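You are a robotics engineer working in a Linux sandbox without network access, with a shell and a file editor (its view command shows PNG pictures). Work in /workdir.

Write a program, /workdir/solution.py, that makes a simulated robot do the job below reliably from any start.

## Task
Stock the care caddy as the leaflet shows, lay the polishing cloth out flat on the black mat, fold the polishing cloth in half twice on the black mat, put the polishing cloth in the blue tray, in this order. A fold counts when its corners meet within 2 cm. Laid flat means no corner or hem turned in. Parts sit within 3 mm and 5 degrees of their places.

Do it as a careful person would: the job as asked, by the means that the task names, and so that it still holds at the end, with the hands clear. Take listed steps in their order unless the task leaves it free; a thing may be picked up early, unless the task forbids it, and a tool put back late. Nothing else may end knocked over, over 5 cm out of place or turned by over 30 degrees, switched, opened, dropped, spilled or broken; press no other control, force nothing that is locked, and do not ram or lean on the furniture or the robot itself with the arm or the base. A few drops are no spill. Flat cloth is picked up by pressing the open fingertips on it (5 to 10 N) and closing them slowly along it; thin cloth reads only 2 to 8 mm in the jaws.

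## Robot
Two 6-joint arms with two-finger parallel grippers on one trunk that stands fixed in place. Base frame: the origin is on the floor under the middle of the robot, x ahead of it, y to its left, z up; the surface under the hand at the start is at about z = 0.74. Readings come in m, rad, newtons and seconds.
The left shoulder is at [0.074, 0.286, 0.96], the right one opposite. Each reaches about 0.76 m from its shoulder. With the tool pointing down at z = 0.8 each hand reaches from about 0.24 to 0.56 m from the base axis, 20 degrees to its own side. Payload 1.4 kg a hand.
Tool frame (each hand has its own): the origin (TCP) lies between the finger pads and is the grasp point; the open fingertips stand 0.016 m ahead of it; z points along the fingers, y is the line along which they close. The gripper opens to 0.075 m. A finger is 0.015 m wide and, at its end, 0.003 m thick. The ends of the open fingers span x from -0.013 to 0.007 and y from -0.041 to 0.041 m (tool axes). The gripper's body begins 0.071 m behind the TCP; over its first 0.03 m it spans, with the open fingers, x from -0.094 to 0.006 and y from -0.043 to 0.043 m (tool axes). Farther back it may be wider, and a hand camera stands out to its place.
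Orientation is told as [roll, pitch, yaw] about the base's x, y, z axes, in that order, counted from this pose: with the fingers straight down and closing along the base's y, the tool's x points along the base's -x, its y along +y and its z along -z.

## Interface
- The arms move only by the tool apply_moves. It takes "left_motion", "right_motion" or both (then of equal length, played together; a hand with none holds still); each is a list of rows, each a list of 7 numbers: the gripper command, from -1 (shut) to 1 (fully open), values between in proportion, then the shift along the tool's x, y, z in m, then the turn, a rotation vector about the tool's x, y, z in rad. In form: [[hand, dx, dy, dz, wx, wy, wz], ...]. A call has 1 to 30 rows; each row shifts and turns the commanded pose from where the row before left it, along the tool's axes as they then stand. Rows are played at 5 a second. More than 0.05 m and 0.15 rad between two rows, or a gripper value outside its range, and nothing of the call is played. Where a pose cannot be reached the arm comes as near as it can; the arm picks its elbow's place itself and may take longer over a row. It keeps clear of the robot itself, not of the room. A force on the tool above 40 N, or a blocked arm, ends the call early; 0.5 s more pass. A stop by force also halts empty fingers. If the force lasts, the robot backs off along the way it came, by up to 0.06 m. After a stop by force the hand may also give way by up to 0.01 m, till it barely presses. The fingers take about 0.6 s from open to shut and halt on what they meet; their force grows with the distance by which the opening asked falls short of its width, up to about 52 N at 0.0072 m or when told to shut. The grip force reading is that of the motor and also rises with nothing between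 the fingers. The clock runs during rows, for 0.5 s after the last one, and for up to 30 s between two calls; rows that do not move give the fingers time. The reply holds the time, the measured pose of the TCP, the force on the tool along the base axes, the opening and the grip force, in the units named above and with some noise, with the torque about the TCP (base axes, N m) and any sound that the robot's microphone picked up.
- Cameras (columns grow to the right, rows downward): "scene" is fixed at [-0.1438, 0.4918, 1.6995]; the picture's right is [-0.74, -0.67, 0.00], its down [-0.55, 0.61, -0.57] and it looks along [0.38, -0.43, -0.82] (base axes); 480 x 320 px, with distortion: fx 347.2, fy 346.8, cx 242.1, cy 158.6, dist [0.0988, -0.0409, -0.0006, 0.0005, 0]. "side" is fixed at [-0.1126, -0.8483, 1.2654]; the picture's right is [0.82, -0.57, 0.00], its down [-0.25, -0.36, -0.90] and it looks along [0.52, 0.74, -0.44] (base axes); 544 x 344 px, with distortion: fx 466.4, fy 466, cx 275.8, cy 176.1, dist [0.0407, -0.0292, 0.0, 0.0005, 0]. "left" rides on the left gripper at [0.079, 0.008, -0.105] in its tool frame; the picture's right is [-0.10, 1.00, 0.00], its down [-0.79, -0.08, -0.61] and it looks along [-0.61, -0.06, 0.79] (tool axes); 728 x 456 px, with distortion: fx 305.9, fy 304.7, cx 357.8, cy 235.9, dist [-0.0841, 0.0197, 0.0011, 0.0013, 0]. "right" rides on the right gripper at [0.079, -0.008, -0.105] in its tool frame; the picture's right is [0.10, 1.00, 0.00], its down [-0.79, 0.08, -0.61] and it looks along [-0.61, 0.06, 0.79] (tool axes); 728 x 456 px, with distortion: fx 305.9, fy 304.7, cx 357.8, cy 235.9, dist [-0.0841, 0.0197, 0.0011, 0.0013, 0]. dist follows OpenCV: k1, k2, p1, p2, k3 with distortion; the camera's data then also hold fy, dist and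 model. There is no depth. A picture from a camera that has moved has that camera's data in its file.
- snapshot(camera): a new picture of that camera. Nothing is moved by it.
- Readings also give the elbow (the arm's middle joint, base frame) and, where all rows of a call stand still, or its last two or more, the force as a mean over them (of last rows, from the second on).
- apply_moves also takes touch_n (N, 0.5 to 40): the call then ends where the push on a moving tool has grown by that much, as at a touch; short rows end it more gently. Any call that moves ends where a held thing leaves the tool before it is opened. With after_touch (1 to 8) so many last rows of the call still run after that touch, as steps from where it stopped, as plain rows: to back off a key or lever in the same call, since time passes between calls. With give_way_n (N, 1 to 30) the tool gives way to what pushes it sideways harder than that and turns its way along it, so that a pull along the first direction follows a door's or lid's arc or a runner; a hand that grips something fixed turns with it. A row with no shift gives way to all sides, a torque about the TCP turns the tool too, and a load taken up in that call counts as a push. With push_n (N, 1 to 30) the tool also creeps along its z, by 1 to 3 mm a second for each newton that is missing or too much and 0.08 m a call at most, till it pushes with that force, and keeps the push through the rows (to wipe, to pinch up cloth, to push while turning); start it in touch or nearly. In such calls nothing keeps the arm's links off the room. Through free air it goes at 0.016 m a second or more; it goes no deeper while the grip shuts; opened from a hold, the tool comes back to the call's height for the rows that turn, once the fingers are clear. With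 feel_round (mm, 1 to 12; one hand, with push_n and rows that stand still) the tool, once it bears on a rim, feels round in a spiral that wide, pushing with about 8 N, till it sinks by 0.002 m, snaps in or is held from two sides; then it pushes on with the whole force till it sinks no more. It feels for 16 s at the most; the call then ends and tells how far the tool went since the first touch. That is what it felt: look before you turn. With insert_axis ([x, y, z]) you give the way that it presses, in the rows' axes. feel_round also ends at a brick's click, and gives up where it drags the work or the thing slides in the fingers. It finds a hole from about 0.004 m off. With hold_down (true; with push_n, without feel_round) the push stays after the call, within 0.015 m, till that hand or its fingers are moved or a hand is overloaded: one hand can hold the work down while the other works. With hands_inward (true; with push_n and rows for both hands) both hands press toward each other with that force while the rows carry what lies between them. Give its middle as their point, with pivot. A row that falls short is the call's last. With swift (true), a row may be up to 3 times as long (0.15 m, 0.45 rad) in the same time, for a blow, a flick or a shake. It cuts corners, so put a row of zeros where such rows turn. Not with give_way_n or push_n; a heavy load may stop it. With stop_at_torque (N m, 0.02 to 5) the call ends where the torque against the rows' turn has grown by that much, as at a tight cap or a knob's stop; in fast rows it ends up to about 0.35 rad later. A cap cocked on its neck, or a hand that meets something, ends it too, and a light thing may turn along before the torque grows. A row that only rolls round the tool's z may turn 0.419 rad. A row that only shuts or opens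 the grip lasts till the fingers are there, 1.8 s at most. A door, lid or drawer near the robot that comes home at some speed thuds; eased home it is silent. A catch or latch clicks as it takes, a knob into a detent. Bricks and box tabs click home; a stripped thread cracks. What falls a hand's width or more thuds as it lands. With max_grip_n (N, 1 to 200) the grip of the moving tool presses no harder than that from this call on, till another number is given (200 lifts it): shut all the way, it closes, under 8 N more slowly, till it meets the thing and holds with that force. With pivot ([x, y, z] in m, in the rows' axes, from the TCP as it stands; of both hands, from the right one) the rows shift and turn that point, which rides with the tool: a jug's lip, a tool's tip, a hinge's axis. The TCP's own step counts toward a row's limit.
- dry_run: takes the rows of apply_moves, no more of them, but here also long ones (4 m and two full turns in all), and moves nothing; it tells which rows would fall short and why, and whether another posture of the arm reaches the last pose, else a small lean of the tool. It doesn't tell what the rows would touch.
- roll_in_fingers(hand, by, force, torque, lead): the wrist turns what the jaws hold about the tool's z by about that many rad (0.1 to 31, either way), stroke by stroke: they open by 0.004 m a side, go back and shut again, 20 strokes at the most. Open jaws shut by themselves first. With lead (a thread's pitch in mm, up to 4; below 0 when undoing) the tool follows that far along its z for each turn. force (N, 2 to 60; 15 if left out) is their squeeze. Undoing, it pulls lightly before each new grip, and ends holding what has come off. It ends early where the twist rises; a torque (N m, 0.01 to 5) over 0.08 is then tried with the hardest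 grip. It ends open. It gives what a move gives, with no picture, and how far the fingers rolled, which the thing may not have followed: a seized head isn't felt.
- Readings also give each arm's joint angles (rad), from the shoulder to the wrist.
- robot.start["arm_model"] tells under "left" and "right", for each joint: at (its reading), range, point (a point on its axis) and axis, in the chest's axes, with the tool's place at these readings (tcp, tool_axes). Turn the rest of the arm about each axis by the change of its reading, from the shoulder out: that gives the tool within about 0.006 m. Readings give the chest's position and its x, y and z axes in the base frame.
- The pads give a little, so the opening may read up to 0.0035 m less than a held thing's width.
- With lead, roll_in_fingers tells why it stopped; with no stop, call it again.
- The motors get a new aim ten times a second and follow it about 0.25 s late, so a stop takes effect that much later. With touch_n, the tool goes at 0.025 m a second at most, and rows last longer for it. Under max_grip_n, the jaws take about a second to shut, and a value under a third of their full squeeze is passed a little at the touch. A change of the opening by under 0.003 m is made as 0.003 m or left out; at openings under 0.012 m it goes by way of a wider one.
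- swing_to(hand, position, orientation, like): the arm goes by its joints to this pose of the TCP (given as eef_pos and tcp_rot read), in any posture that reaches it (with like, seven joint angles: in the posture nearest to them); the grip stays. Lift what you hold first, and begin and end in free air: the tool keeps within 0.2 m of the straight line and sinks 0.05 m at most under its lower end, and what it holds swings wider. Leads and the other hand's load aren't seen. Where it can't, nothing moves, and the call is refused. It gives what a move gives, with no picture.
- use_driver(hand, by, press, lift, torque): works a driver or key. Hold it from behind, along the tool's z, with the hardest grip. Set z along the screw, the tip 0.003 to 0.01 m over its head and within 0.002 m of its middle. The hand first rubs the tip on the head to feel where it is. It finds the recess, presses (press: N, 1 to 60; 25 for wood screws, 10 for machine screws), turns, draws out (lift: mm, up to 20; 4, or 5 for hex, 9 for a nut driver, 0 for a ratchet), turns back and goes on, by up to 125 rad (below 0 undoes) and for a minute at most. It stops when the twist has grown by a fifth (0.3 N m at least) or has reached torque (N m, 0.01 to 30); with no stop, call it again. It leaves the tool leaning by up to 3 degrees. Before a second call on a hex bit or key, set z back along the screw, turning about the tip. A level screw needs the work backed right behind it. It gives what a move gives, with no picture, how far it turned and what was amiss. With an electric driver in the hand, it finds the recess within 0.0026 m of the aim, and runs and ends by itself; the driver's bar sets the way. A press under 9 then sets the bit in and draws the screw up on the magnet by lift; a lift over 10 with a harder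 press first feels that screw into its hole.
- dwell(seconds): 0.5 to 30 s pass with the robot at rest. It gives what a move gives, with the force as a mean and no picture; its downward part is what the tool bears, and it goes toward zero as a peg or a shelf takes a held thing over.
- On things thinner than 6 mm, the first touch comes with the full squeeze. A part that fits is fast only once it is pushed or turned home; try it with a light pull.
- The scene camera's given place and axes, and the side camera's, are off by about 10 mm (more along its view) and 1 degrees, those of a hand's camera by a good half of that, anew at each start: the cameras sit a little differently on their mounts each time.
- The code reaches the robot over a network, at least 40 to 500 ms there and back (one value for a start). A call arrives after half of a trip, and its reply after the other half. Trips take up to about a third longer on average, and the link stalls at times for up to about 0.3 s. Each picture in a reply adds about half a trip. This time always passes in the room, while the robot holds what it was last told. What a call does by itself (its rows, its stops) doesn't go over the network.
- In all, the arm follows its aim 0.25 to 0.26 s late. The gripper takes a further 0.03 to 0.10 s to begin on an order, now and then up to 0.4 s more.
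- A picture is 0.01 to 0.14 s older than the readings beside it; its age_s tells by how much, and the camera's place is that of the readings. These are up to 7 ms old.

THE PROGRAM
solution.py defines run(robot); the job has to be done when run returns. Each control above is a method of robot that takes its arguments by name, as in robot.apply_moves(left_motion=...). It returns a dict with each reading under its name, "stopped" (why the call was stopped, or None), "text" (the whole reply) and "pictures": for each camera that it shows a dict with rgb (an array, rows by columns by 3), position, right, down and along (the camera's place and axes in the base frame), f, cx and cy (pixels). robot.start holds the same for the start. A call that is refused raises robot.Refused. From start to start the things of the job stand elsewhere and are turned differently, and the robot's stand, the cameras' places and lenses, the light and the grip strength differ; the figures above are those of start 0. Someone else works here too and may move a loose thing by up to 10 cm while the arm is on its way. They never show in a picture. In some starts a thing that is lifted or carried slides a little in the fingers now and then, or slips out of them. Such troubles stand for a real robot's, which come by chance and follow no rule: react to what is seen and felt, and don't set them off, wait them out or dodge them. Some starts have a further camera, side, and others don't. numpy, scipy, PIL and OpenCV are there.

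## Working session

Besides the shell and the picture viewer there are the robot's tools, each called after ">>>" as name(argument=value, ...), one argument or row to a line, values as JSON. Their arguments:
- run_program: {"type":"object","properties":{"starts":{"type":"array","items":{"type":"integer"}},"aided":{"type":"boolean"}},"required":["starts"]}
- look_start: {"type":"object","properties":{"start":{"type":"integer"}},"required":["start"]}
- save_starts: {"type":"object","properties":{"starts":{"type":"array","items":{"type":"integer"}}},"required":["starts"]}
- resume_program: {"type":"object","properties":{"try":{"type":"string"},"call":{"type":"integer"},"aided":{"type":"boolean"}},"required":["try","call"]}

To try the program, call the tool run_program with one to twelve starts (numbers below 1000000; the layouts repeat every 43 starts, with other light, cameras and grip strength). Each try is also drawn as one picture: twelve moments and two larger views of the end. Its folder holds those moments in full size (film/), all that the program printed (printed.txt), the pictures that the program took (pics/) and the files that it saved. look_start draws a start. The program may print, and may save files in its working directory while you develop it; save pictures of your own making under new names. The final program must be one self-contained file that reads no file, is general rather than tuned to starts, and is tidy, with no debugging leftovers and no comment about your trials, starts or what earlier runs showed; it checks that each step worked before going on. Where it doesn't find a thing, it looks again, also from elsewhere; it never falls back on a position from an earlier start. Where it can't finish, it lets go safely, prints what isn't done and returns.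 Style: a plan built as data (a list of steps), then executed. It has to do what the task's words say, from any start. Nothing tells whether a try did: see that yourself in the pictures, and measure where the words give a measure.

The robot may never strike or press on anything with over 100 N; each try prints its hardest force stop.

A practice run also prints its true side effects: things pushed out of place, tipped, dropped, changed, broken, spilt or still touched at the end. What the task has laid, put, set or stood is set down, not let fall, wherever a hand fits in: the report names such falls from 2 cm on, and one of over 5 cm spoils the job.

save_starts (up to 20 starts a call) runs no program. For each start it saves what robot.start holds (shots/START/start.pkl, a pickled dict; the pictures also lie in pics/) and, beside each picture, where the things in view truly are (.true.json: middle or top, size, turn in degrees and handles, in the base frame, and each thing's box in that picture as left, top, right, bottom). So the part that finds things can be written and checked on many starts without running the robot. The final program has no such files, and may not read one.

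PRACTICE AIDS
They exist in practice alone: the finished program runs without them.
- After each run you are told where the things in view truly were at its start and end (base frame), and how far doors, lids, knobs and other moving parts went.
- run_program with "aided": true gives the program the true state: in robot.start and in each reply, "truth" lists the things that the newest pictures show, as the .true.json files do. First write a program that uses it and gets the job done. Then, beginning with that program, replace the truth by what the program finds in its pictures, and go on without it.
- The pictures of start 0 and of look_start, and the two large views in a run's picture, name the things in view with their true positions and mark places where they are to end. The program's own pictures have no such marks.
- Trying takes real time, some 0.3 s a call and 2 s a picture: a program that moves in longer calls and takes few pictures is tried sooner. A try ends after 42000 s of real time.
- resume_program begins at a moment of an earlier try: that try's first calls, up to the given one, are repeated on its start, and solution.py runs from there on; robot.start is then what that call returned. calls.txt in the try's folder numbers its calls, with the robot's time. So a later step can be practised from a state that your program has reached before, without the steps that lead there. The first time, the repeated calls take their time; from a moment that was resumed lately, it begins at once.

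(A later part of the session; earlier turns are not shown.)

```bash
cd /workdir && ls && wc -l src/*.py dev/*.py && cat src/a_base.py src/b_motion.py
```

```text
__pycache__
bak_src_052
bak_src_054
bak_src_055
dev
pics
py
runs
shots
solution.py
src
src_old
start0
view
   167 src/a_base.py
   191 src/b_motion.py
   202 src/c_view.py
   213 src/d_landmarks.py
   106 src/e_calibration.py
    87 src/e_room.py
   236 src/f_cell.py
   134 src/g_cloth_sight.py
   221 src/h_cloth_hands.py
   153 src/i_part_sight.py
   420 src/j_stocking.py
   245 src/k_spreading.py
   125 src/l_folding.py
    42 dev/fake.py
    47 dev/hooks.py
    58 dev/lib.py
    11 dev/ov.py
    16 dev/reach.py
    14 dev/seq.py
    12 dev/sheet.py
    10 dev/summ.py
    10 dev/summ2.py
    12 dev/sv.py
     9 dev/t.py
    64 dev/t_cal.py
    26 dev/t_cal2.py
     7 dev/t_data.py
    23 dev/t_dry.py
    16 dev/t_fix.py
     9 dev/t_free.py
    31 dev/t_holes.py
    20 dev/t_mount.py
    19 dev/t_over.py
    21 dev/t_part.py
    40 dev/t_plan.py
    29 dev/t_probe.py
    28 dev/t_probe2.py
    12 dev/t_probe3.py
    17 dev/t_probe4.py
    28 dev/t_seat.py
    64 dev/t_shape.py
    16 dev/t_sur.py
    20 dev/t_tips.py
    21 dev/t_tumble.py
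     7 dev/t_v.py
    13 dev/vv.py
    51 dev/x_c.py
    27 dev/x_calib.py
    30 dev/x_cloth1.py
   101 dev/x_cloth2.py
   135 dev/x_cloth3.py
    93 dev/x_cloth4.py
    72 dev/x_cloth5.py
    36 dev/x_common.py
    23 dev/x_dry.py
    39 dev/x_e.py
   109 dev/x_f.py
    42 dev/x_fold1.py
    72 dev/x_fold2.py
    52 dev/x_fold3.py
    24 dev/x_fric.py
    26 dev/x_g.py
    29 dev/x_iron.py
    21 dev/x_lib.py
    58 dev/x_probe.py
     5 dev/x_run.py
    28 dev/x_smoke.py
    23 dev/x_stock.py
    20 dev/x_t.py
    11 dev/xs.py
  4399 total
import contextlib
import itertools
import math
import re

import cv2
import numpy as np
from scipy import ndimage, signal
from scipy.spatial.transform import Rotation

SIDES = ("left", "right")
TABLE_Z = 0.740
MAT_Z = 0.744
OPEN_WIDTH = 0.075
FINGERTIPS = np.array([0.002, 0.0, 0.016])
FINGERS_DOWN = np.diag([-1.0, 1.0, -1.0])
UP = np.array([0.0, 0.0, 1.0])


def other_side(side):
    return SIDES[1 - SIDES.index(side)]


def rot(vector):
    vector = np.array(vector, float)
    return Rotation.from_rotvec(vector.reshape(-1, 3)).as_matrix().reshape(vector.shape + (3,))


def rotvec(matrix):
    return Rotation.from_matrix(matrix).as_rotvec()


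def unit(v):
    v = np.asarray(v, float)
    return v / max(np.linalg.norm(v), 1e-12)


def wrap(angle, period=2 * math.pi):
    return (angle + period / 2) % period - period / 2


def heading(vector):
    vector = np.asarray(vector, float)
    return np.arctan2(vector[..., 1], vector[..., 0])


def level(angle):
    return np.stack([np.cos(angle), np.sin(angle), np.zeros_like(angle)], -1)


def at_height(point, z):
    return np.array([point[0], point[1], z], float)


def apart(a, b):
    """Level distance between two points."""
    return math.hypot(a[0] - b[0], a[1] - b[1])


def frame(axes, origin):
    pose = np.zeros(np.broadcast_shapes(np.shape(axes)[:-2], np.shape(origin)[:-1]) + (4, 4))
    pose[..., :3, :3], pose[..., :3, 3], pose[..., 3, 3] = axes, origin, 1.0
    return pose


def standing(point):
    return frame(np.eye(3), point)


def inverse(pose):
    return frame(pose[:3, :3].T, -pose[:3, :3].T @ pose[:3, 3])


def apply(pose, points):
    """Points given in a pose's own axes, in the axes that the pose (or each of several) is given in."""
    points = np.asarray(points, float)
    origin = pose[..., :3, 3] if points.ndim == 1 or pose.ndim == 2 else pose[..., None, :3, 3]
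    return points @ np.swapaxes(pose[..., :3, :3], -1, -2) + origin


def nudge(six):
    return frame(rot(six[3:]), six[:3])


def shifted(pose, by):
    return frame(pose[..., :3, :3], pose[..., :3, 3] + by)


def raised(pose, by):
    return shifted(pose, by * UP)


def tool_axes(yaw, lean=0.0):
    """Fingers down, turned by yaw, their tips leaning ahead by lean."""
    return rot(np.multiply.outer(yaw, UP)) @ rot(np.multiply.outer(lean, [0, -1, 0])) @ FINGERS_DOWN


def tips_of(pose):
    return apply(pose, FINGERTIPS)


def with_tips_at(point, axes):
    return frame(axes, point - axes @ FINGERTIPS)


def blend(a, b, share):
    turn = rot(np.multiply.outer(share, rotvec(a[:3, :3].T @ b[:3, :3])))
    return frame(a[:3, :3] @ turn, a[:3, 3] + np.multiply.outer(share, b[:3, 3] - a[:3, 3]))


class Kinematics:
    """One arm's joints (yaw, three pitches, yaw, roll), from the robot's own description of it."""

    JOINTS = [0, 1, 3, 4, 5, 6]

    def __init__(self, start, side):
        model = start["arm_model"][side]
        chest = np.array(start["chest position"], float)
        self.range = np.array(model["range"])[self.JOINTS]
        self.range[2, 0] = 0.5
        self.points = np.array(model["point"])[self.JOINTS] + chest
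        self.axes = np.array([unit(a) for a in np.array(model["axis"])[self.JOINTS]])
        self.tool = frame(Rotation.from_matrix(np.array(model["tool_axes"]).T).as_matrix(), model["tcp"] + chest)
        self.first = self.tool
        self.tool, self.points, self.axes = self.chain(-np.array(model["at"])[self.JOINTS])
        self.base = self.points[0]
        self.wrist = apply(inverse(self.tool), [self.points[3, 0], self.base[1], self.points[4, 2]])

    def chain(self, q):
        """Tool pose, and each joint's point and axis, at joint angles q."""
        turns = rot(self.axes * np.asarray(q)[..., None])
        turn, shift, points, axes = np.broadcast_to(np.eye(3), turns[..., 0, :, :].shape), 0.0, [], []
        for i in range(6):
            points.append(turn @ self.points[i] + shift)
            axes.append(turn @ self.axes[i])
            turn = turn @ turns[..., i, :, :]
            shift = points[i] - turn @ self.points[i]
        return frame(turn, shift) @ self.tool, np.stack(points, -2), np.stack(axes, -2)

    def forward(self, q):
        return self.chain(q)[0]

    def solve(self, pose, least_elbow=-math.inf):
        """Joint angles that give this pose (or each of several), whatever their ranges."""
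        shoulder, elbow, pitch, turn = (self.points[1:5] - self.base)[:, [0, 2]]
        wrist = apply(pose, self.wrist) - self.base
        yaw, sign = heading(wrist), self.axes[4, 0]
        rest = rot(np.multiply.outer(-yaw, UP)) @ pose[..., :3, :3] @ self.tool[:3, :3].T
        tilt = np.arctan2(sign * rest[..., 0, 1], sign * rest[..., 2, 1])
        roll = np.arctan2(sign * rest[..., 1, 0], -sign * rest[..., 1, 2])
        upper, fore, link = elbow[1] - shoulder[1], np.linalg.norm(pitch - elbow), turn[1] - pitch[1]
        out = np.hypot(wrist[..., 0], wrist[..., 1]) - shoulder[0] - link * np.sin(tilt)
        up = wrist[..., 2] - shoulder[1] - link * np.cos(tilt)
        fold = np.arccos(np.clip((out ** 2 + up ** 2 - upper ** 2 - fore ** 2) / (2 * upper * fore), -1, 1))
        fold = np.maximum(fold, least_elbow + math.atan2(*(pitch - elbow)))
        first = np.arctan2(out, up) - np.arctan2(fore * np.sin(fold), upper + fore * np.cos(fold))
        second = fold - math.atan2(*(pitch - elbow))
        return np.stack([yaw * self.axes[0, 2], first, second, wrap(tilt - first - second),
                         np.arccos(np.clip(rest[..., 1, 1], -1, 1)), roll], -1)

    def allows(self, q, margin=0.0):
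        return np.all((q > self.range[:, 0] + margin) & (q < self.range[:, 1] - margin), axis=-1)

    def nearest(self, pose):
        """The pose itself, or the one at which the joints come to their ends."""
        low, high = self.range.T + [[0.012], [-0.012]]
        return pose if self.allows(self.solve(pose), 0.012) else self.forward(np.clip(self.solve(pose, low[2]), low, high))


class Trouble(Exception):
    """A step that cannot be finished."""


class Hindered(Trouble):
    """A move that the arms could not make."""


class Hand:
    """What one hand was last told, and what it last read."""

    FRICTION = np.array([0.0035, 0.010, 0.011, 0.007, 0.005, 0.006])

    def __init__(self, start, side):
        self.side = side
        self.sign = 1.0 if side == "left" else -1.0
        self.arm = Kinematics(start, side)
        self.read(start)
        self.goal = self.arm.first.copy()
        self.aim = self.arm.first.copy()
        self.lead = np.zeros(6)
        self.grip = 1.0

    def read(self, reply):
        name = self.side
        self.q = np.array(reply[name + "_joint angles"], float)[Kinematics.JOINTS]
        axes = Rotation.from_euler("xyz", reply[name + "_tcp_rot"]).as_matrix() @ FINGERS_DOWN
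        self.pose = frame(axes, reply[name + "_eef_pos"])
        self.width = reply[name + "_gripper_width"]
        self.force = np.array(reply.get(name + "_mean force", reply[name + "_ft_force"]), float)

    def allow_for(self, error):
        """Takes it that the hand stands this far off its goal, so that the next move makes up for it."""
        self.goal, self.aim = shifted(self.goal, error), shifted(self.aim, error)

    def commands(self, path):
        """For each (pose, grip): the pose to command, led by as much as the joints trail, and that lead."""
        q, lead, result = self.arm.solve(self.goal), self.lead, []
        for pose, _ in path:
            new = self.arm.solve(pose)
            lead = np.clip(lead + 12 * (new - q), -self.FRICTION, self.FRICTION)
            q = new
            result.append((self.arm.forward(q + lead) @ inverse(self.arm.forward(q)) @ pose, lead))
        return result


def grip_for(width):
    return float(np.clip(2 * width / OPEN_WIDTH - 1, -1, 1))


def gap(a, b):
    """Distance and angle between two poses."""
    return np.linalg.norm(a[:3, 3] - b[:3, 3]), np.linalg.norm(rotvec(a[:3, :3].T @ b[:3, :3]))


class Rig:
    """Turns poses in the robot's readings into rows, and keeps track of the commanded poses."""

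    def __init__(self, robot):
        self.robot = robot
        self.hands = {side: Hand(robot.start, side) for side in SIDES}
        self.reply = robot.start
        self.rows_played = self.legs_left = 0

    def take(self, reply):
        self.reply = reply
        for hand in self.hands.values():
            hand.read(reply)
        return reply

    def play(self, paths, **options):
        """Plays lists of (pose, grip), one row each. Returns why it stopped early, or None."""
        count = max(len(path) for path in paths.values())
        for first in range(0, count, 30):
            motions, parts = {}, {}
            for side, path in paths.items():
                hand = self.hands[side]
                part = [(hand.arm.nearest(pose), grip) for pose, grip in (path + path[-1:] * count)[first:min(first + 30, count)]]
                parts[side] = [(*row, *command) for row, command in zip(part, hand.commands(part))]
                rows, last = [], hand.aim
                for _, grip, aim, _ in parts[side]:
                    step = inverse(last) @ aim
                    six = np.r_[step[:3, 3], rotvec(step[:3, :3])]
                    six /= max(1.0, np.linalg.norm(six[:3]) / 0.049, np.linalg.norm(six[3:]) / 0.148)
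                    rows.append([float(v) for v in (grip, *six)])
                    last = last @ nudge(six)
                parts[side][-1] = (*parts[side][-1][:2], last, parts[side][-1][3])
                motions[side + "_motion"] = rows
            reply = self.take(self.robot.apply_moves(**motions, **options))
            astray = [self.follow(self.hands[side], part, reply["stopped"], options) for side, part in parts.items()]
            if reply["stopped"] or any(astray):
                row = re.search(r"row (\d+)", reply["stopped"] or " ".join(reply[key] for key in reply if "out of reach" in key))
                self.rows_played = first + (int(row[1]) - 1 if row else 0)
                return reply["stopped"] or "a hand fell short of its path"
        return None

    def follow(self, hand, part, stopped, options):
        """Works out where a call left the commanded pose; true if the hand did not keep to its path."""
        before = (hand.goal, hand.grip, hand.aim, hand.lead)
        hand.goal, hand.grip, hand.aim, hand.lead = part[-1]
        distance, angle = gap(hand.goal, hand.pose)
        short = any(key.startswith(hand.side) and "out of reach" in key for key in self.reply)
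        astray = short or angle > 0.1 or (distance > 0.03 and "push_n" not in options)
        if stopped or astray:
            stops = [(blend(a[0], b[0], s), b[1], blend(a[2], b[2], s), b[3])
                     for a, b in zip([before] + part, part) for s in np.linspace(0, 1, 11)]
            hand.goal, hand.grip, hand.aim, hand.lead = min(stops, key=lambda s: np.dot(gap(s[0], hand.pose), (1, 0.1)))
            distance, angle = gap(hand.goal, hand.pose)
            if short or distance > 0.02 or angle > 0.06:
                hand.goal, hand.aim = hand.pose.copy(), hand.pose.copy()
        if "push_n" in options:
            off = hand.pose[:3, 3] - hand.goal[:3, 3]
            along = hand.goal[:3, 2]
            off = off if "feel_round" in options else along * (along @ off)
            hand.goal, hand.aim = shifted(hand.goal, off), shifted(hand.aim, off + 0.002 * along)
        return astray and not stopped

    def route(self, goals, grips=None, speed=0.2, by_joints=False):
        """Rows that take the hands together through their lists of poses, and the leg that each row is on."""
        paths, legs = {side: [] for side in goals}, []
        last = {side: self.hands[side].goal for side in goals}
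        for leg in range(max(len(goal) for goal in goals.values())):
            ends = {side: goal[min(leg, len(goal) - 1)] for side, goal in goals.items()}
            curves = {side: self.curve(self.hands[side], last[side], end, by_joints) for side, end in ends.items()}
            rows = 1
            for curve in curves.values():
                poses = [curve(s) for s in np.linspace(0, 1, 7)]
                distance, angle = 6 * np.max([gap(a, b) for a, b in zip(poses, poses[1:])], axis=0)
                rows = max(rows, math.ceil(distance / min(0.035, speed / 5) - 1e-6), math.ceil(angle / 0.11))
            for side, curve in curves.items():
                grip = (grips or {}).get(side, self.hands[side].grip)
                paths[side] += [(curve((i + 1) / rows), grip) for i in range(rows)]
            legs += [leg] * rows
            last = ends
        return paths, legs

    @staticmethod
    def curve(hand, a, b, by_joints):
        """The way from pose a to b: straight where the arm can do that, else by its joints."""
        qa, qb = hand.arm.solve(a), hand.arm.solve(b)
        if by_joints or not hand.arm.allows(hand.arm.solve(blend(a, b, 0.5))):
            return lambda s: hand.arm.forward(qa + s * (qb - qa))
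        return lambda s: blend(a, b, s)

    def go(self, goals, grips=None, speed=0.2, rest=0, by_joints=False, persist=False, **options):
        """Moves through the poses; with persist, on to the end even if something slips from a hand."""
        goals = {side: goal if isinstance(goal, list) else [goal] for side, goal in goals.items()}
        paths, legs = self.route(goals, grips, speed, by_joints)
        stopped = self.play({side: path + path[-1:] * rest for side, path in paths.items()}, **options)
        leg = legs[min(self.rows_played, len(legs) - 1)]
        self.legs_left = legs[-1] - leg if stopped else 0
        if persist and stopped and "left the tool" in stopped:
            return self.go({side: goal[min(leg, len(goal) - 1):] for side, goal in goals.items()},
                           grips, speed, rest, by_joints, persist, **options)
        if not stopped and not options:
            for side in goals:
                hand = self.hands[side]
                if hand.pose[2, 3] > MAT_Z + 0.1:
                    hand.aim = shifted(hand.aim, 0.3 * (hand.pose[:3, 3] - hand.goal[:3, 3]))
        return stopped

    def trim(self, sides, within=0.0015, tries=3):
        """Works the hands onto their goals against the joints' friction."""
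        for _ in range(tries):
            paths = {}
            for side in sides:
                hand = self.hands[side]
                if np.linalg.norm(hand.goal[:3, 3] - hand.pose[:3, 3]) > within:
                    paths[side] = [(hand.goal, hand.grip)]
                    hand.allow_for(hand.pose[:3, 3] - hand.goal[:3, 3])
            if not paths or self.play(paths):
                return

    def foresee(self, paths):
        """Whether the robot finds every (pose, grip) of these lists in reach, once it has got to the first."""
        motions, count = {}, max(len(path) for path in paths.values())
        for side, path in paths.items():
            path = (path + path[-1:] * count)[:count]
            steps = [inverse(a) @ b for a, (b, _) in zip([self.hands[side].aim] + [pose for pose, _ in path], path)]
            motions[side + "_motion"] = [[float(v) for v in (grip, *step[:3, 3], *rotvec(step[:3, :3]))]
                                         for step, (_, grip) in zip(steps, path)]
        try:
            text = self.robot.dry_run(**motions)["text"]
        except self.robot.Refused:
            return False
        return all(rows.strip() == "1" for rows in re.findall(r"fall short: row ([\d, ]+)", text))

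    def picture(self, camera):
        return self.robot.snapshot(camera=camera)["pictures"][camera]
```

```bash
cd /workdir && cat src/c_view.py src/f_cell.py
```

```text
class View:
    """A picture with its lens, and the camera's pose (right, down, along) in the base frame."""

    def __init__(self, picture):
        self.rgb = np.ascontiguousarray(picture["rgb"], np.uint8)
        self.height, self.width = self.rgb.shape[:2]
        self.focal = np.array([picture["f"], picture.get("fy", picture["f"])], float)
        self.centre = np.array([picture["cx"], picture["cy"]], float)
        self.dist = np.array(picture.get("dist", np.zeros(5)), float)
        axes = np.column_stack([picture["right"], picture["down"], picture["along"]])
        self.told = frame(Rotation.from_matrix(axes).as_matrix(), picture["position"])
        self.pose = self.told.copy()
        self.hidden = np.zeros((self.height, self.width), bool)
        self.images = {}

    def cached(self, convert):
        if convert not in self.images:
            self.images[convert] = convert(self.rgb)
        return self.images[convert]

    def lens(self, local):
        """Pixels of points given in the camera's own axes; nan where they are far out of sight."""
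        depth = np.maximum(local[..., 2], 1e-6)
        x, y = local[..., 0] / depth, local[..., 1] / depth
        r2 = x * x + y * y
        k1, k2, p1, p2, k3 = self.dist
        gain = np.where(r2 < 4.0, 1 + r2 * (k1 + r2 * (k2 + r2 * k3)), np.nan)
        u = x * gain + 2 * p1 * x * y + p2 * (r2 + 2 * x * x)
        v = y * gain + p1 * (r2 + 2 * y * y) + 2 * p2 * x * y
        return np.stack([u, v], -1) * self.focal + self.centre

    def project(self, points, pose=None):
        return self.lens(apply(inverse(self.pose if pose is None else pose), points))

    def local_rays(self, pixels):
        matrix = np.array([[self.focal[0], 0, self.centre[0]], [0, self.focal[1], self.centre[1]], [0, 0, 1]])
        pixels = np.asarray(pixels, float)
        flat = cv2.undistortPointsIter(pixels.reshape(-1, 1, 2), matrix, self.dist, None, None,
                                       (cv2.TERM_CRITERIA_COUNT, 20, 0)).reshape(pixels.shape)
        return np.concatenate([flat, np.ones_like(flat[..., :1])], -1)

    def rays(self, pixels):
        return self.local_rays(pixels) @ self.pose[:3, :3].T

    def on_plane(self, pixels, z):
        rays, eye = self.rays(pixels), self.pose[:3, 3]
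        return eye + rays * ((z - eye[2]) / np.minimum(rays[..., 2:], -1e-6))

    def hide_balls(self, middles, radii):
        mask = np.zeros(self.hidden.shape, np.uint8)
        local = apply(inverse(self.pose), middles)
        for point, pixel, radius in zip(local, self.lens(local), radii):
            if np.isfinite(pixel).all():
                size = self.focal[0] * radius * np.linalg.norm(point) / point[2] ** 2
                cv2.circle(mask, (round(pixel[0]), round(pixel[1])), round(size) + 3, 1, -1)
        self.hidden = self.hidden | (mask > 0)

    def hide_ledge(self, x, z):
        """Hides what lies behind a level ledge that ends at this x."""
        pixels = np.stack(np.meshgrid(np.arange(4, self.width, 8), np.arange(4, self.height, 8)), -1)
        ledge = (self.on_plane(pixels, z)[..., 0] < x) & (self.rays(pixels)[..., 2] < 0)
        self.hidden = self.hidden | (cv2.resize(ledge.astype(np.float32), (self.width, self.height)) > 0.1)

    def covered_by(self, points, grow=0):
        """Mask of the pixels that a convex solid with these corners covers."""
        mask = np.zeros(self.hidden.shape, np.uint8)
        pixels = self.project(points)
        pixels = pixels[np.isfinite(pixels).all(axis=1)]
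        if len(pixels) > 2:
            hull = cv2.convexHull(np.round(pixels).astype(np.int32))
            cv2.polylines(cv2.fillConvexPoly(mask, hull, 1), [hull], True, 1, 2 * grow + 1)
        return mask > 0

    def inside(self, pixels, margin=0):
        u, v = pixels[..., 0], pixels[..., 1]
        return (u >= margin) & (v >= margin) & (u <= self.width - 1 - margin) & (v <= self.height - 1 - margin)


def sample(image, pixels):
    """The image's values at these pixels (rows by columns by 2); zero outside."""
    pixels = np.nan_to_num(pixels, nan=-9.0).astype(np.float32)
    return cv2.remap(image, pixels[..., 0], pixels[..., 1], cv2.INTER_LINEAR, borderValue=0)


def log_colours(rgb, blur=0.8):
    return np.log(cv2.GaussianBlur(rgb.astype(np.float32), (0, 0), blur) + 8.0)


def greenness(rgb, blur=0.8):
    logs = log_colours(rgb, blur)
    return logs[..., 1] - 0.5 * (logs[..., 0] + logs[..., 2])


def along_line(a, b, count):
    return np.asarray(a, float) + np.outer((np.arange(count) + 0.5) / count, np.subtract(b, a))


def picture_normals(project, points, tangents, outward):
    """Pixels of outline points, and unit normals there that point the way of outward."""
    pixels = project(points)
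    ahead = project(points + 1e-4 * tangents) - pixels
    normals = ahead[:, ::-1] * [1, -1] / np.maximum(np.linalg.norm(ahead, axis=1, keepdims=True), 1e-12)
    flip = np.sum(normals * (project(points + 1e-4 * outward) - pixels), axis=1) < 0
    return pixels, np.where(flip[:, None], -normals, normals)


def profiles(image, pixels, normals, reach):
    """Values along each normal, from -reach to reach pixels, smoothed along the outline."""
    line = pixels[:, None] + np.arange(-reach, reach + 1)[None, :, None] * normals[:, None]
    beside = (normals[:, ::-1] * [1, -1])[:, None]
    return sum(sample(image, line + k * beside) for k in (-1.5, 0, 1.5)) / 3


def peaks(score):
    """Offset from the middle column of each row's highest value, to a fraction, and that value."""
    rows = np.arange(len(score))
    best = np.argmax(score[:, 1:-1], axis=1) + 1
    before, top, after = score[rows, best - 1], score[rows, best], score[rows, best + 1]
    fraction = 0.5 * (after - before) / np.maximum(2 * top - before - after, 1e-9)
    real = (top >= before) & (top >= after)
    return best + np.clip(fraction, -0.5, 0.5) - (score.shape[1] - 1) / 2, np.where(real, top, 0.0)


def fit(residuals, guess, spread, scale=1.0, rounds=6):
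    """Least squares that shrugs off outliers; the unknowns are held near zero by their spread."""
    x, spread = np.array(guess, float), np.asarray(spread, float)
    for _ in range(rounds):
        now = np.nan_to_num(residuals(x), nan=99.0)
        columns = [np.nan_to_num(residuals(x + 1e-6 * e), nan=99.0) - now for e in np.eye(len(x))]
        jacobian = np.array(columns).T * 1e6 * spread
        step = np.zeros(len(x))
        for _ in range(5):
            weighted = jacobian.T / (scale ** 2 + (now + jacobian @ step) ** 2)
            step = -np.linalg.solve(weighted @ jacobian + np.eye(len(x)), weighted @ now + x / spread)
        x += step * spread
        if np.abs(step).max() < 1e-3:
            break
    return x


# A finger's corners as (tool x, distance outward from its inner face, tool z).
FINGER_TIP = np.array([[0.007, 0.0, 0.016], [0.007, 0.002, 0.016], [0.007, 0.0065, -0.011],
                       [-0.004, 0.0, 0.017], [-0.004, 0.002, 0.017], [-0.025, 0.0, -0.011], [-0.025, 0.0065, -0.011]])
FINGER_ROOT = np.array([[0.007, 0.0, -0.011], [0.007, 0.0065, -0.011], [-0.025, 0.0, -0.011], [-0.025, 0.0065, -0.011],
                        [0.007, 0.023, -0.047], [0.008, 0.023, -0.07], [0.008, 0.0, -0.07],
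                        [-0.068, 0.0, -0.07], [-0.068, 0.023, -0.07]])
GRIPPER_BODY = np.array([[x, y, z] for x in (0.008, -0.094) for y in (-0.043, 0.043) for z in (-0.062, -0.11)])


def finger_points(shape, width, sign):
    return shape * [1, sign, 1] + [0, sign * width / 2, 0]


def gripper_mask(view, mount, width, grow=4):
    """Pixels in which a hand's camera sees its own gripper."""
    mask = np.zeros((view.height, view.width), np.uint8)
    solids = [finger_points(shape, width, sign) for shape in (FINGER_TIP, FINGER_ROOT) for sign in (-1, 1)]
    for solid in solids + [GRIPPER_BODY]:
        local = apply(inverse(mount), solid)
        pixels = np.nan_to_num(view.lens(local), nan=2000.0)
        cv2.fillConvexPoly(mask, cv2.convexHull(np.round(pixels).astype(np.int32)), 1)
    return cv2.dilate(mask, cv2.getStructuringElement(cv2.MORPH_ELLIPSE, (2 * grow + 1,) * 2)) > 0


def finger_outline():
    """Points on the outline of the open fingers, with tangents and outward directions (tool axes)."""
    lines = [([0.007, 0.002, 0.016], [0.007, 0.0065, -0.011], [0, 1, 0], 12),
             ([0.007, 0.0065, -0.011], [0.007, 0.02, -0.04], [0, 1, 0], 8),
             ([0.007, 0.0, 0.016], [0.007, 0.002, 0.016], [0, 0, 1], 6),
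             ([0.007, 0.0, 0.016], [-0.004, 0.0, 0.017], [0, -1, 0], 6),
             ([-0.004, 0.0, 0.017], [-0.03, 0.0, -0.0205], [0, -1, 0], 12)]
    points, tangents, outward = [], [], []
    for sign in (-1, 1):
        for a, b, out, count in lines:
            a, b = finger_points(np.array([a, b]), OPEN_WIDTH, sign)
            points.append(along_line(a, b, count))
            tangents += [unit(b - a)] * count
            outward += [np.multiply(out, [1, sign, 1])] * count
    return np.vstack(points), np.array(tangents), np.array(outward, float)


def find_mount(views, told):
    """The camera's true pose on its hand, from the dark outline of the open fingers in its pictures."""
    view = views[0]
    light = np.max([log_colours(v.rgb).max(axis=2) for v in views], axis=0)
    points, tangents, outward = finger_outline()
    _, normals = picture_normals(lambda p: view.project(p, told), points, tangents, outward)
    across, deep = np.arange(-0.018, 0.0181, 0.0012), np.arange(-0.036, 0.0361, 0.003)
    shifts = np.stack(np.meshgrid(across, across, deep), -1).reshape(-1, 3)
    pixels = view.lens(apply(inverse(told), points)[None] - shifts[:, None])
    soft = cv2.GaussianBlur(light, (0, 0), 1.2)
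    contrast = np.clip(sample(soft, pixels + 3 * normals) - sample(soft, pixels - 2 * normals), -0.5, 0.5)
    six = np.r_[shifts[np.argmax(contrast.sum(axis=1))], 0, 0, 0]
    for reach in (5, 3):
        pixels, normals = picture_normals(lambda p: view.project(p, told @ nudge(six)), points, tangents, outward)
        offset, strength = peaks(np.gradient(profiles(np.exp(light / 2), pixels, normals, reach), axis=1))
        seen, keep = pixels + offset[:, None] * normals, strength > 0.2
        six = fit(lambda x: np.sum((view.project(points, told @ nudge(x)) - seen) * normals, axis=1)[keep],
                  six, [0.03] * 3 + [0.004] * 3, scale=0.7)
    return told @ nudge(six)


class Cell:
    """The robot in true coordinates: moves, pictures and the lie of the table."""

    def __init__(self, robot):
        self.rig = Rig(robot)
        self.hands = self.rig.hands
        self.calibration = Calibration(self.rig)
        self.arms = self.calibration.arms
        self.room = Room()
        self.mat = self.tray = self.caddy = None

    def pose(self, side):
        return self.arms[side].now()

    def tips(self, side):
        return tips_of(self.pose(side))

    def radial(self, side, point):
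        return heading(np.asarray(point[:2]) - self.hands[side].arm.base[:2])

    def balls(self, side, poses, width):
        arm = self.hands[side].arm
        return arm_balls(arm, arm.solve(poses), width)

    def bulk(self, side, q, width):
        """The arm's balls both where it truly is and where the robot takes it to be, at one posture or several."""
        model = self.arms[side]
        q = np.atleast_2d(q)
        return arm_balls(model.arm, np.stack([q, q - model.bend(model.loads(q.mean(axis=0)), model.errors)]), width)

    def bulk_at(self, side, poses, width):
        return self.bulk(side, self.hands[side].arm.solve(np.array(poses)), width)

    def room_at(self, side, poses, width, skip=()):
        """How much room the arm has at a pose, or at each of several; -1 where it cannot get there."""
        arm = self.hands[side].arm
        q = arm.solve(poses)
        return np.where(self.arms[side].allows(q), self.room.clearance(arm_balls(arm, q, width), skip), -1.0)

    def leaning(self, side, point, axes, least=0.0, width=0.0):
        """The pose with the fingertips at this point that leans out from these axes no more than it must."""
        leans = least + np.radians(np.arange(0, 86, 5))
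        poses = with_tips_at(point, rot(np.outer(leans, level(self.radial(side, point) - math.pi / 2))) @ axes)
        fitting = np.flatnonzero(self.room_at(side, poses, width) > 0.004)
        return poses[fitting[0]] if len(fitting) else None

    def above(self, side, pose, height):
        """A pose drawn back from this one by that height, leaning out if the arm's reach asks for it."""
        back = -height * unit(pose[:3, 2] - UP)
        found = self.leaning(side, tips_of(pose) + back, pose[:3, :3])
        return self.hands[side].arm.nearest(shifted(pose, back)) if found is None else found

    def stance(self, side, point, yaw=None, least=0.0):
        yaw = self.radial(side, point) if yaw is None else yaw
        pose = self.leaning(side, np.array(point, float), tool_axes(yaw), least)
        if pose is None:
            raise Hindered(f"the {side} hand cannot reach {np.round(point, 2)}")
        return pose

    def home(self, side):
        middle = 0.0 if self.mat is None else self.mat.place[1]
        return self.stance(side, [0.27, middle + self.hands[side].sign * 0.42, 0.98])

    def move(self, goals, grips=None, **options):
        """Moves the hands to true poses, or through lists of them. Returns why it stopped early, or None."""
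        readings = {side: [self.arms[side].reading_for(pose) for pose in (goal if isinstance(goal, list) else [goal])]
                    for side, goal in goals.items()}
        return self.rig.go(readings, grips, **options)

    def can(self, ways, width):
        """Whether the robot itself would let the hands through these poses; a hand with none goes home."""
        paths = {}
        for side in SIDES:
            way = ways.get(side, [self.home(side)])
            point = tips_of(way[0])
            way = [self.stance(side, [max(point[0], 0.28), point[1], max(point[2], 0.88)])] + way
            paths[side] = [(self.arms[side].reading_for(pose), grip_for(width)) for pose in way]
        return self.rig.foresee(paths)

    def shift(self, shifts, grips=None, **options):
        return self.rig.go({side: shifted(self.hands[side].goal, by) for side, by in shifts.items()}, grips, **options)

    def bend(self, side, changes, **options):
        """Turns joints by each of these changes in turn, leaving the others where friction holds them."""
        hand = self.hands[side]
        return self.rig.go({side: list(hand.arm.forward(hand.arm.solve(hand.goal) + np.array(changes)))}, **options)

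    def ground(self, point):
        return MAT_Z if np.all(np.abs(apply(inverse(level_frame(self.mat.place)), point)[:2]) < MAT_HALF) else TABLE_Z

    def set_grips(self, grips, rows=1):
        paths = {}
        for side, grip in grips.items():
            hand = self.hands[side]
            paths[side] = [(hand.goal, g) for g in np.linspace(hand.grip, grip, rows + 1)[1:]]
        return self.rig.play(paths)

    def sweep(self, side, poses):
        """The arm's postures all along its way, by its joints, through these poses."""
        q = self.hands[side].arm.solve(np.array(poses))
        return np.vstack([np.linspace(a, b, 12) for a, b in zip(q, q[1:])])

    def way(self, side, start, goal, width):
        """The shortest of a few ways between two poses that keeps clear of the room."""
        ways = [[goal]]
        for height in (0.86, 0.92, 0.98):
            up, over = [self.leaning(side, at_height(tips_of(pose), max(height, tips_of(pose)[2])), pose[:3, :3], width=width)
                        for pose in (start, goal)]
            ways += [[pose for pose in via if pose is not None] + [goal] for via in ([up], [over], [up, over])]
        ways.append(ways[-1][:1] + [self.home(side)] + ways[-1][1:])
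        rooms = []
        for way in ways:
            room = self.room.clearance(arm_balls(self.hands[side].arm, self.sweep(side, [start] + way), width))
            if room.min() > min(0.02, room[0], room[-1]) - 0.002:
                return way
            rooms.append(room.min())
        return ways[int(np.argmax(rooms))]

    def schedule(self, goals, widths):
        """Stages, each a way for one hand or both, that take the hands to their goals clear of each other."""
        orders = [[goals]] + [[{side: goals[side]} for side in order] for order in (list(goals), list(goals)[::-1])]
        for side in SIDES:
            orders.append([{side: self.home(side)}] + [{s: goals[s]} for s in (other_side(side), side) if s in goals])
        tried = []
        for order in orders:
            now, stages, room = {side: self.pose(side) for side in SIDES}, [], []
            for stage in order:
                ways = {side: self.way(side, now[side], goal, widths[side]) for side, goal in stage.items()}
                legs = max(len(way) for way in ways.values())
                ends = {**now, **stage}
                sweeps = [self.sweep(side, ([now[side]] + ways.get(side, []) + [ends[side]] * legs)[:legs + 1]) for side in SIDES]
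                room += list(between(*[self.bulk(side, q, widths[side]) for side, q in zip(SIDES, sweeps)]).min(axis=0))
                now = ends
                stages.append(ways)
            if min(room) > min(0.015, room[0], room[-1]) - 0.002:
                return stages
            tried.append((min(room), stages))
        return max(tried, key=lambda t: t[0])[1]

    def travel(self, goals, widths=None, speed=0.25, rest=0):
        """Takes the hands through free air to these poses, with their fingers at these widths."""
        grips = {side: grip_for(width) for side, width in (widths or {}).items()}
        for _ in range(3):
            spans = {side: max(hand.width, (widths or {}).get(side, 0.0)) for side, hand in self.hands.items()}
            for stage in self.schedule(goals, spans):
                if self.move(stage, grips, speed=speed, rest=rest, by_joints=True, persist=True):
                    self.shift({side: [0, hand.sign * 0.03, 0.02] for side, hand in self.hands.items()})
                    break
            if all(np.dot(gap(self.pose(side), goal), (1, 0.2)) < 0.03 for side, goal in goals.items()):
                return
        raise Hindered("a hand could not get to where it was sent")

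    def look(self, side):
        view = self.arms[side].adopt(View(self.rig.picture(side)))
        other = other_side(side)
        view.hide_balls(*self.balls(other, self.pose(other), self.hands[other].width))
        view.hide_ledge(TRUNK_X + 0.006, TRUNK_Z)
        return view

    def look_at(self, side, point, back, height, yaw=0.0):
        """A picture taken with the open hand this far short of a point, at this height over the table."""
        point = at_height(point, TABLE_Z + height) - back * level(yaw)
        with contextlib.suppress(Hindered):
            self.travel({side: self.stance(side, [max(point[0], 0.25), *point[1:]], yaw)}, {side: OPEN_WIDTH}, rest=1)
        return self.look(side)

    def learn(self, views, landmarks, reaches=(12, 6, 3)):
        """Fits the arms' errors anew, with what these pictures show of the landmarks."""
        for view in views:
            for landmark in landmarks:
                seen = sight(view, landmark, landmark.place, reaches, [0.01] * 3 + [0.02] * 3)
                if seen and seen[2] > 0.5:
                    self.calibration.note(view, landmark, *seen[:2], landmark.place)
        self.calibration.refit()
        for view in views:
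            self.arms[view.side].settle(view)

    def find(self, kind, side, views, hidden=False):
        """The tray or the caddy, on this hand's side of the mat; looks from other places if these pictures do not show it."""
        centre = self.mat.place[:2] + [0.0, self.hands[side].sign * 0.34]
        stances = [(0.03, 0.28, 0.0), (0.1, 0.3, 0.5), (0.1, 0.3, -0.5), (-0.08, 0.24, 0.0)]
        while True:
            score, found = max([(0.0, None)] + [locate(view, kind, centre, 0.19, 30, hidden) for view in views], key=lambda f: f[0])
            if score > 0.3:
                self.room.things[kind.name] = (Rim if kind is Tray else Block)(*found.box())
                return found
            if not stances:
                raise Trouble(f"the {kind.name} was not found")
            views, hidden = [self.look_at(side, centre, *stances.pop(0))], False

    def find_mat(self):
        views = [self.arms[side].adopt(View(self.rig.robot.start["pictures"][side])) for side in SIDES]
        for side in SIDES + (None,):
            score, place = max((match_rectangle(view, Mat, (0.42, 0.0), 0.25) for view in views), key=lambda m: m[0])
            if score > 0.9:
                self.mat = Mat(place)
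                return views
            if side is None:
                raise Trouble("the black mat was not found")
            sign = self.hands[side].sign
            views.append(self.look_at(side, [0.4, sign * 0.12], 0.08, 0.3, -sign * 0.5))

    def survey(self):
        """Finds the mat, learns both arms' errors from views of it, and finds what stands round it."""
        views = self.find_mat()
        middle = self.mat.place
        for back, out, z, lean, turn in [(0.10, 0.20, 0.95, 0, -45), (0.12, 0.13, 1.06, 15, -10),
                                         (0.16, 0.14, 0.93, 0, 30), (-0.02, 0.20, 0.95, 0, -55)]:
            goals = {}
            for side, hand in self.hands.items():
                point = [max(middle[0] - back, 0.27), middle[1] + hand.sign * out, z - 0.016]
                yaw = self.radial(side, point) + hand.sign * math.radians(turn)
                goals[side] = self.stance(side, point, yaw, math.radians(lean))
            self.travel(goals, rest=1)
            views += [self.look(side) for side in SIDES]
        for view in views:
            score, place = match_rectangle(view, Mat, middle, 0.06)
            seen = score > 0.9 and sight(view, self.mat, place, (25, 14, 8, 4, 3), [0.02] * 3 + [0.05] * 3)
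            if seen and seen[2] > 0.5:
                self.calibration.note(view, self.mat, *seen[:2], place)
        self.learn(views, [])
        self.calibration.sightings.clear()
        self.learn(views, [self.mat])
        score, foot = match_leaflet(views, self.mat)
        if score < 0.4:
            score, foot = match_leaflet(views + [self.look_at("right", middle, 0.08, 0.3, 0.0)], self.mat)
        if score >= 0.4:
            sheet = frame(rot(foot[2] * UP) @ rot([0, 0.32, 0]), at_height(foot, TABLE_Z))
            self.room.things["leaflet"] = Block(sheet @ frame(np.eye(3), [0.045, 0, 0.14]), (0.05, LEAFLET_WIDTH / 2 + 0.02, 0.15))
        for side, hand in self.hands.items():
            beside = frame(np.eye(3), [0.5, self.mat.place[1] + hand.sign * 0.79, 0.72])
            self.room.things[side + " bench"] = Block(beside, (0.4, 0.2, 0.1))
        self.tray = self.find(Tray, "left", views)
        self.caddy = self.find(Caddy, "right", views)
```

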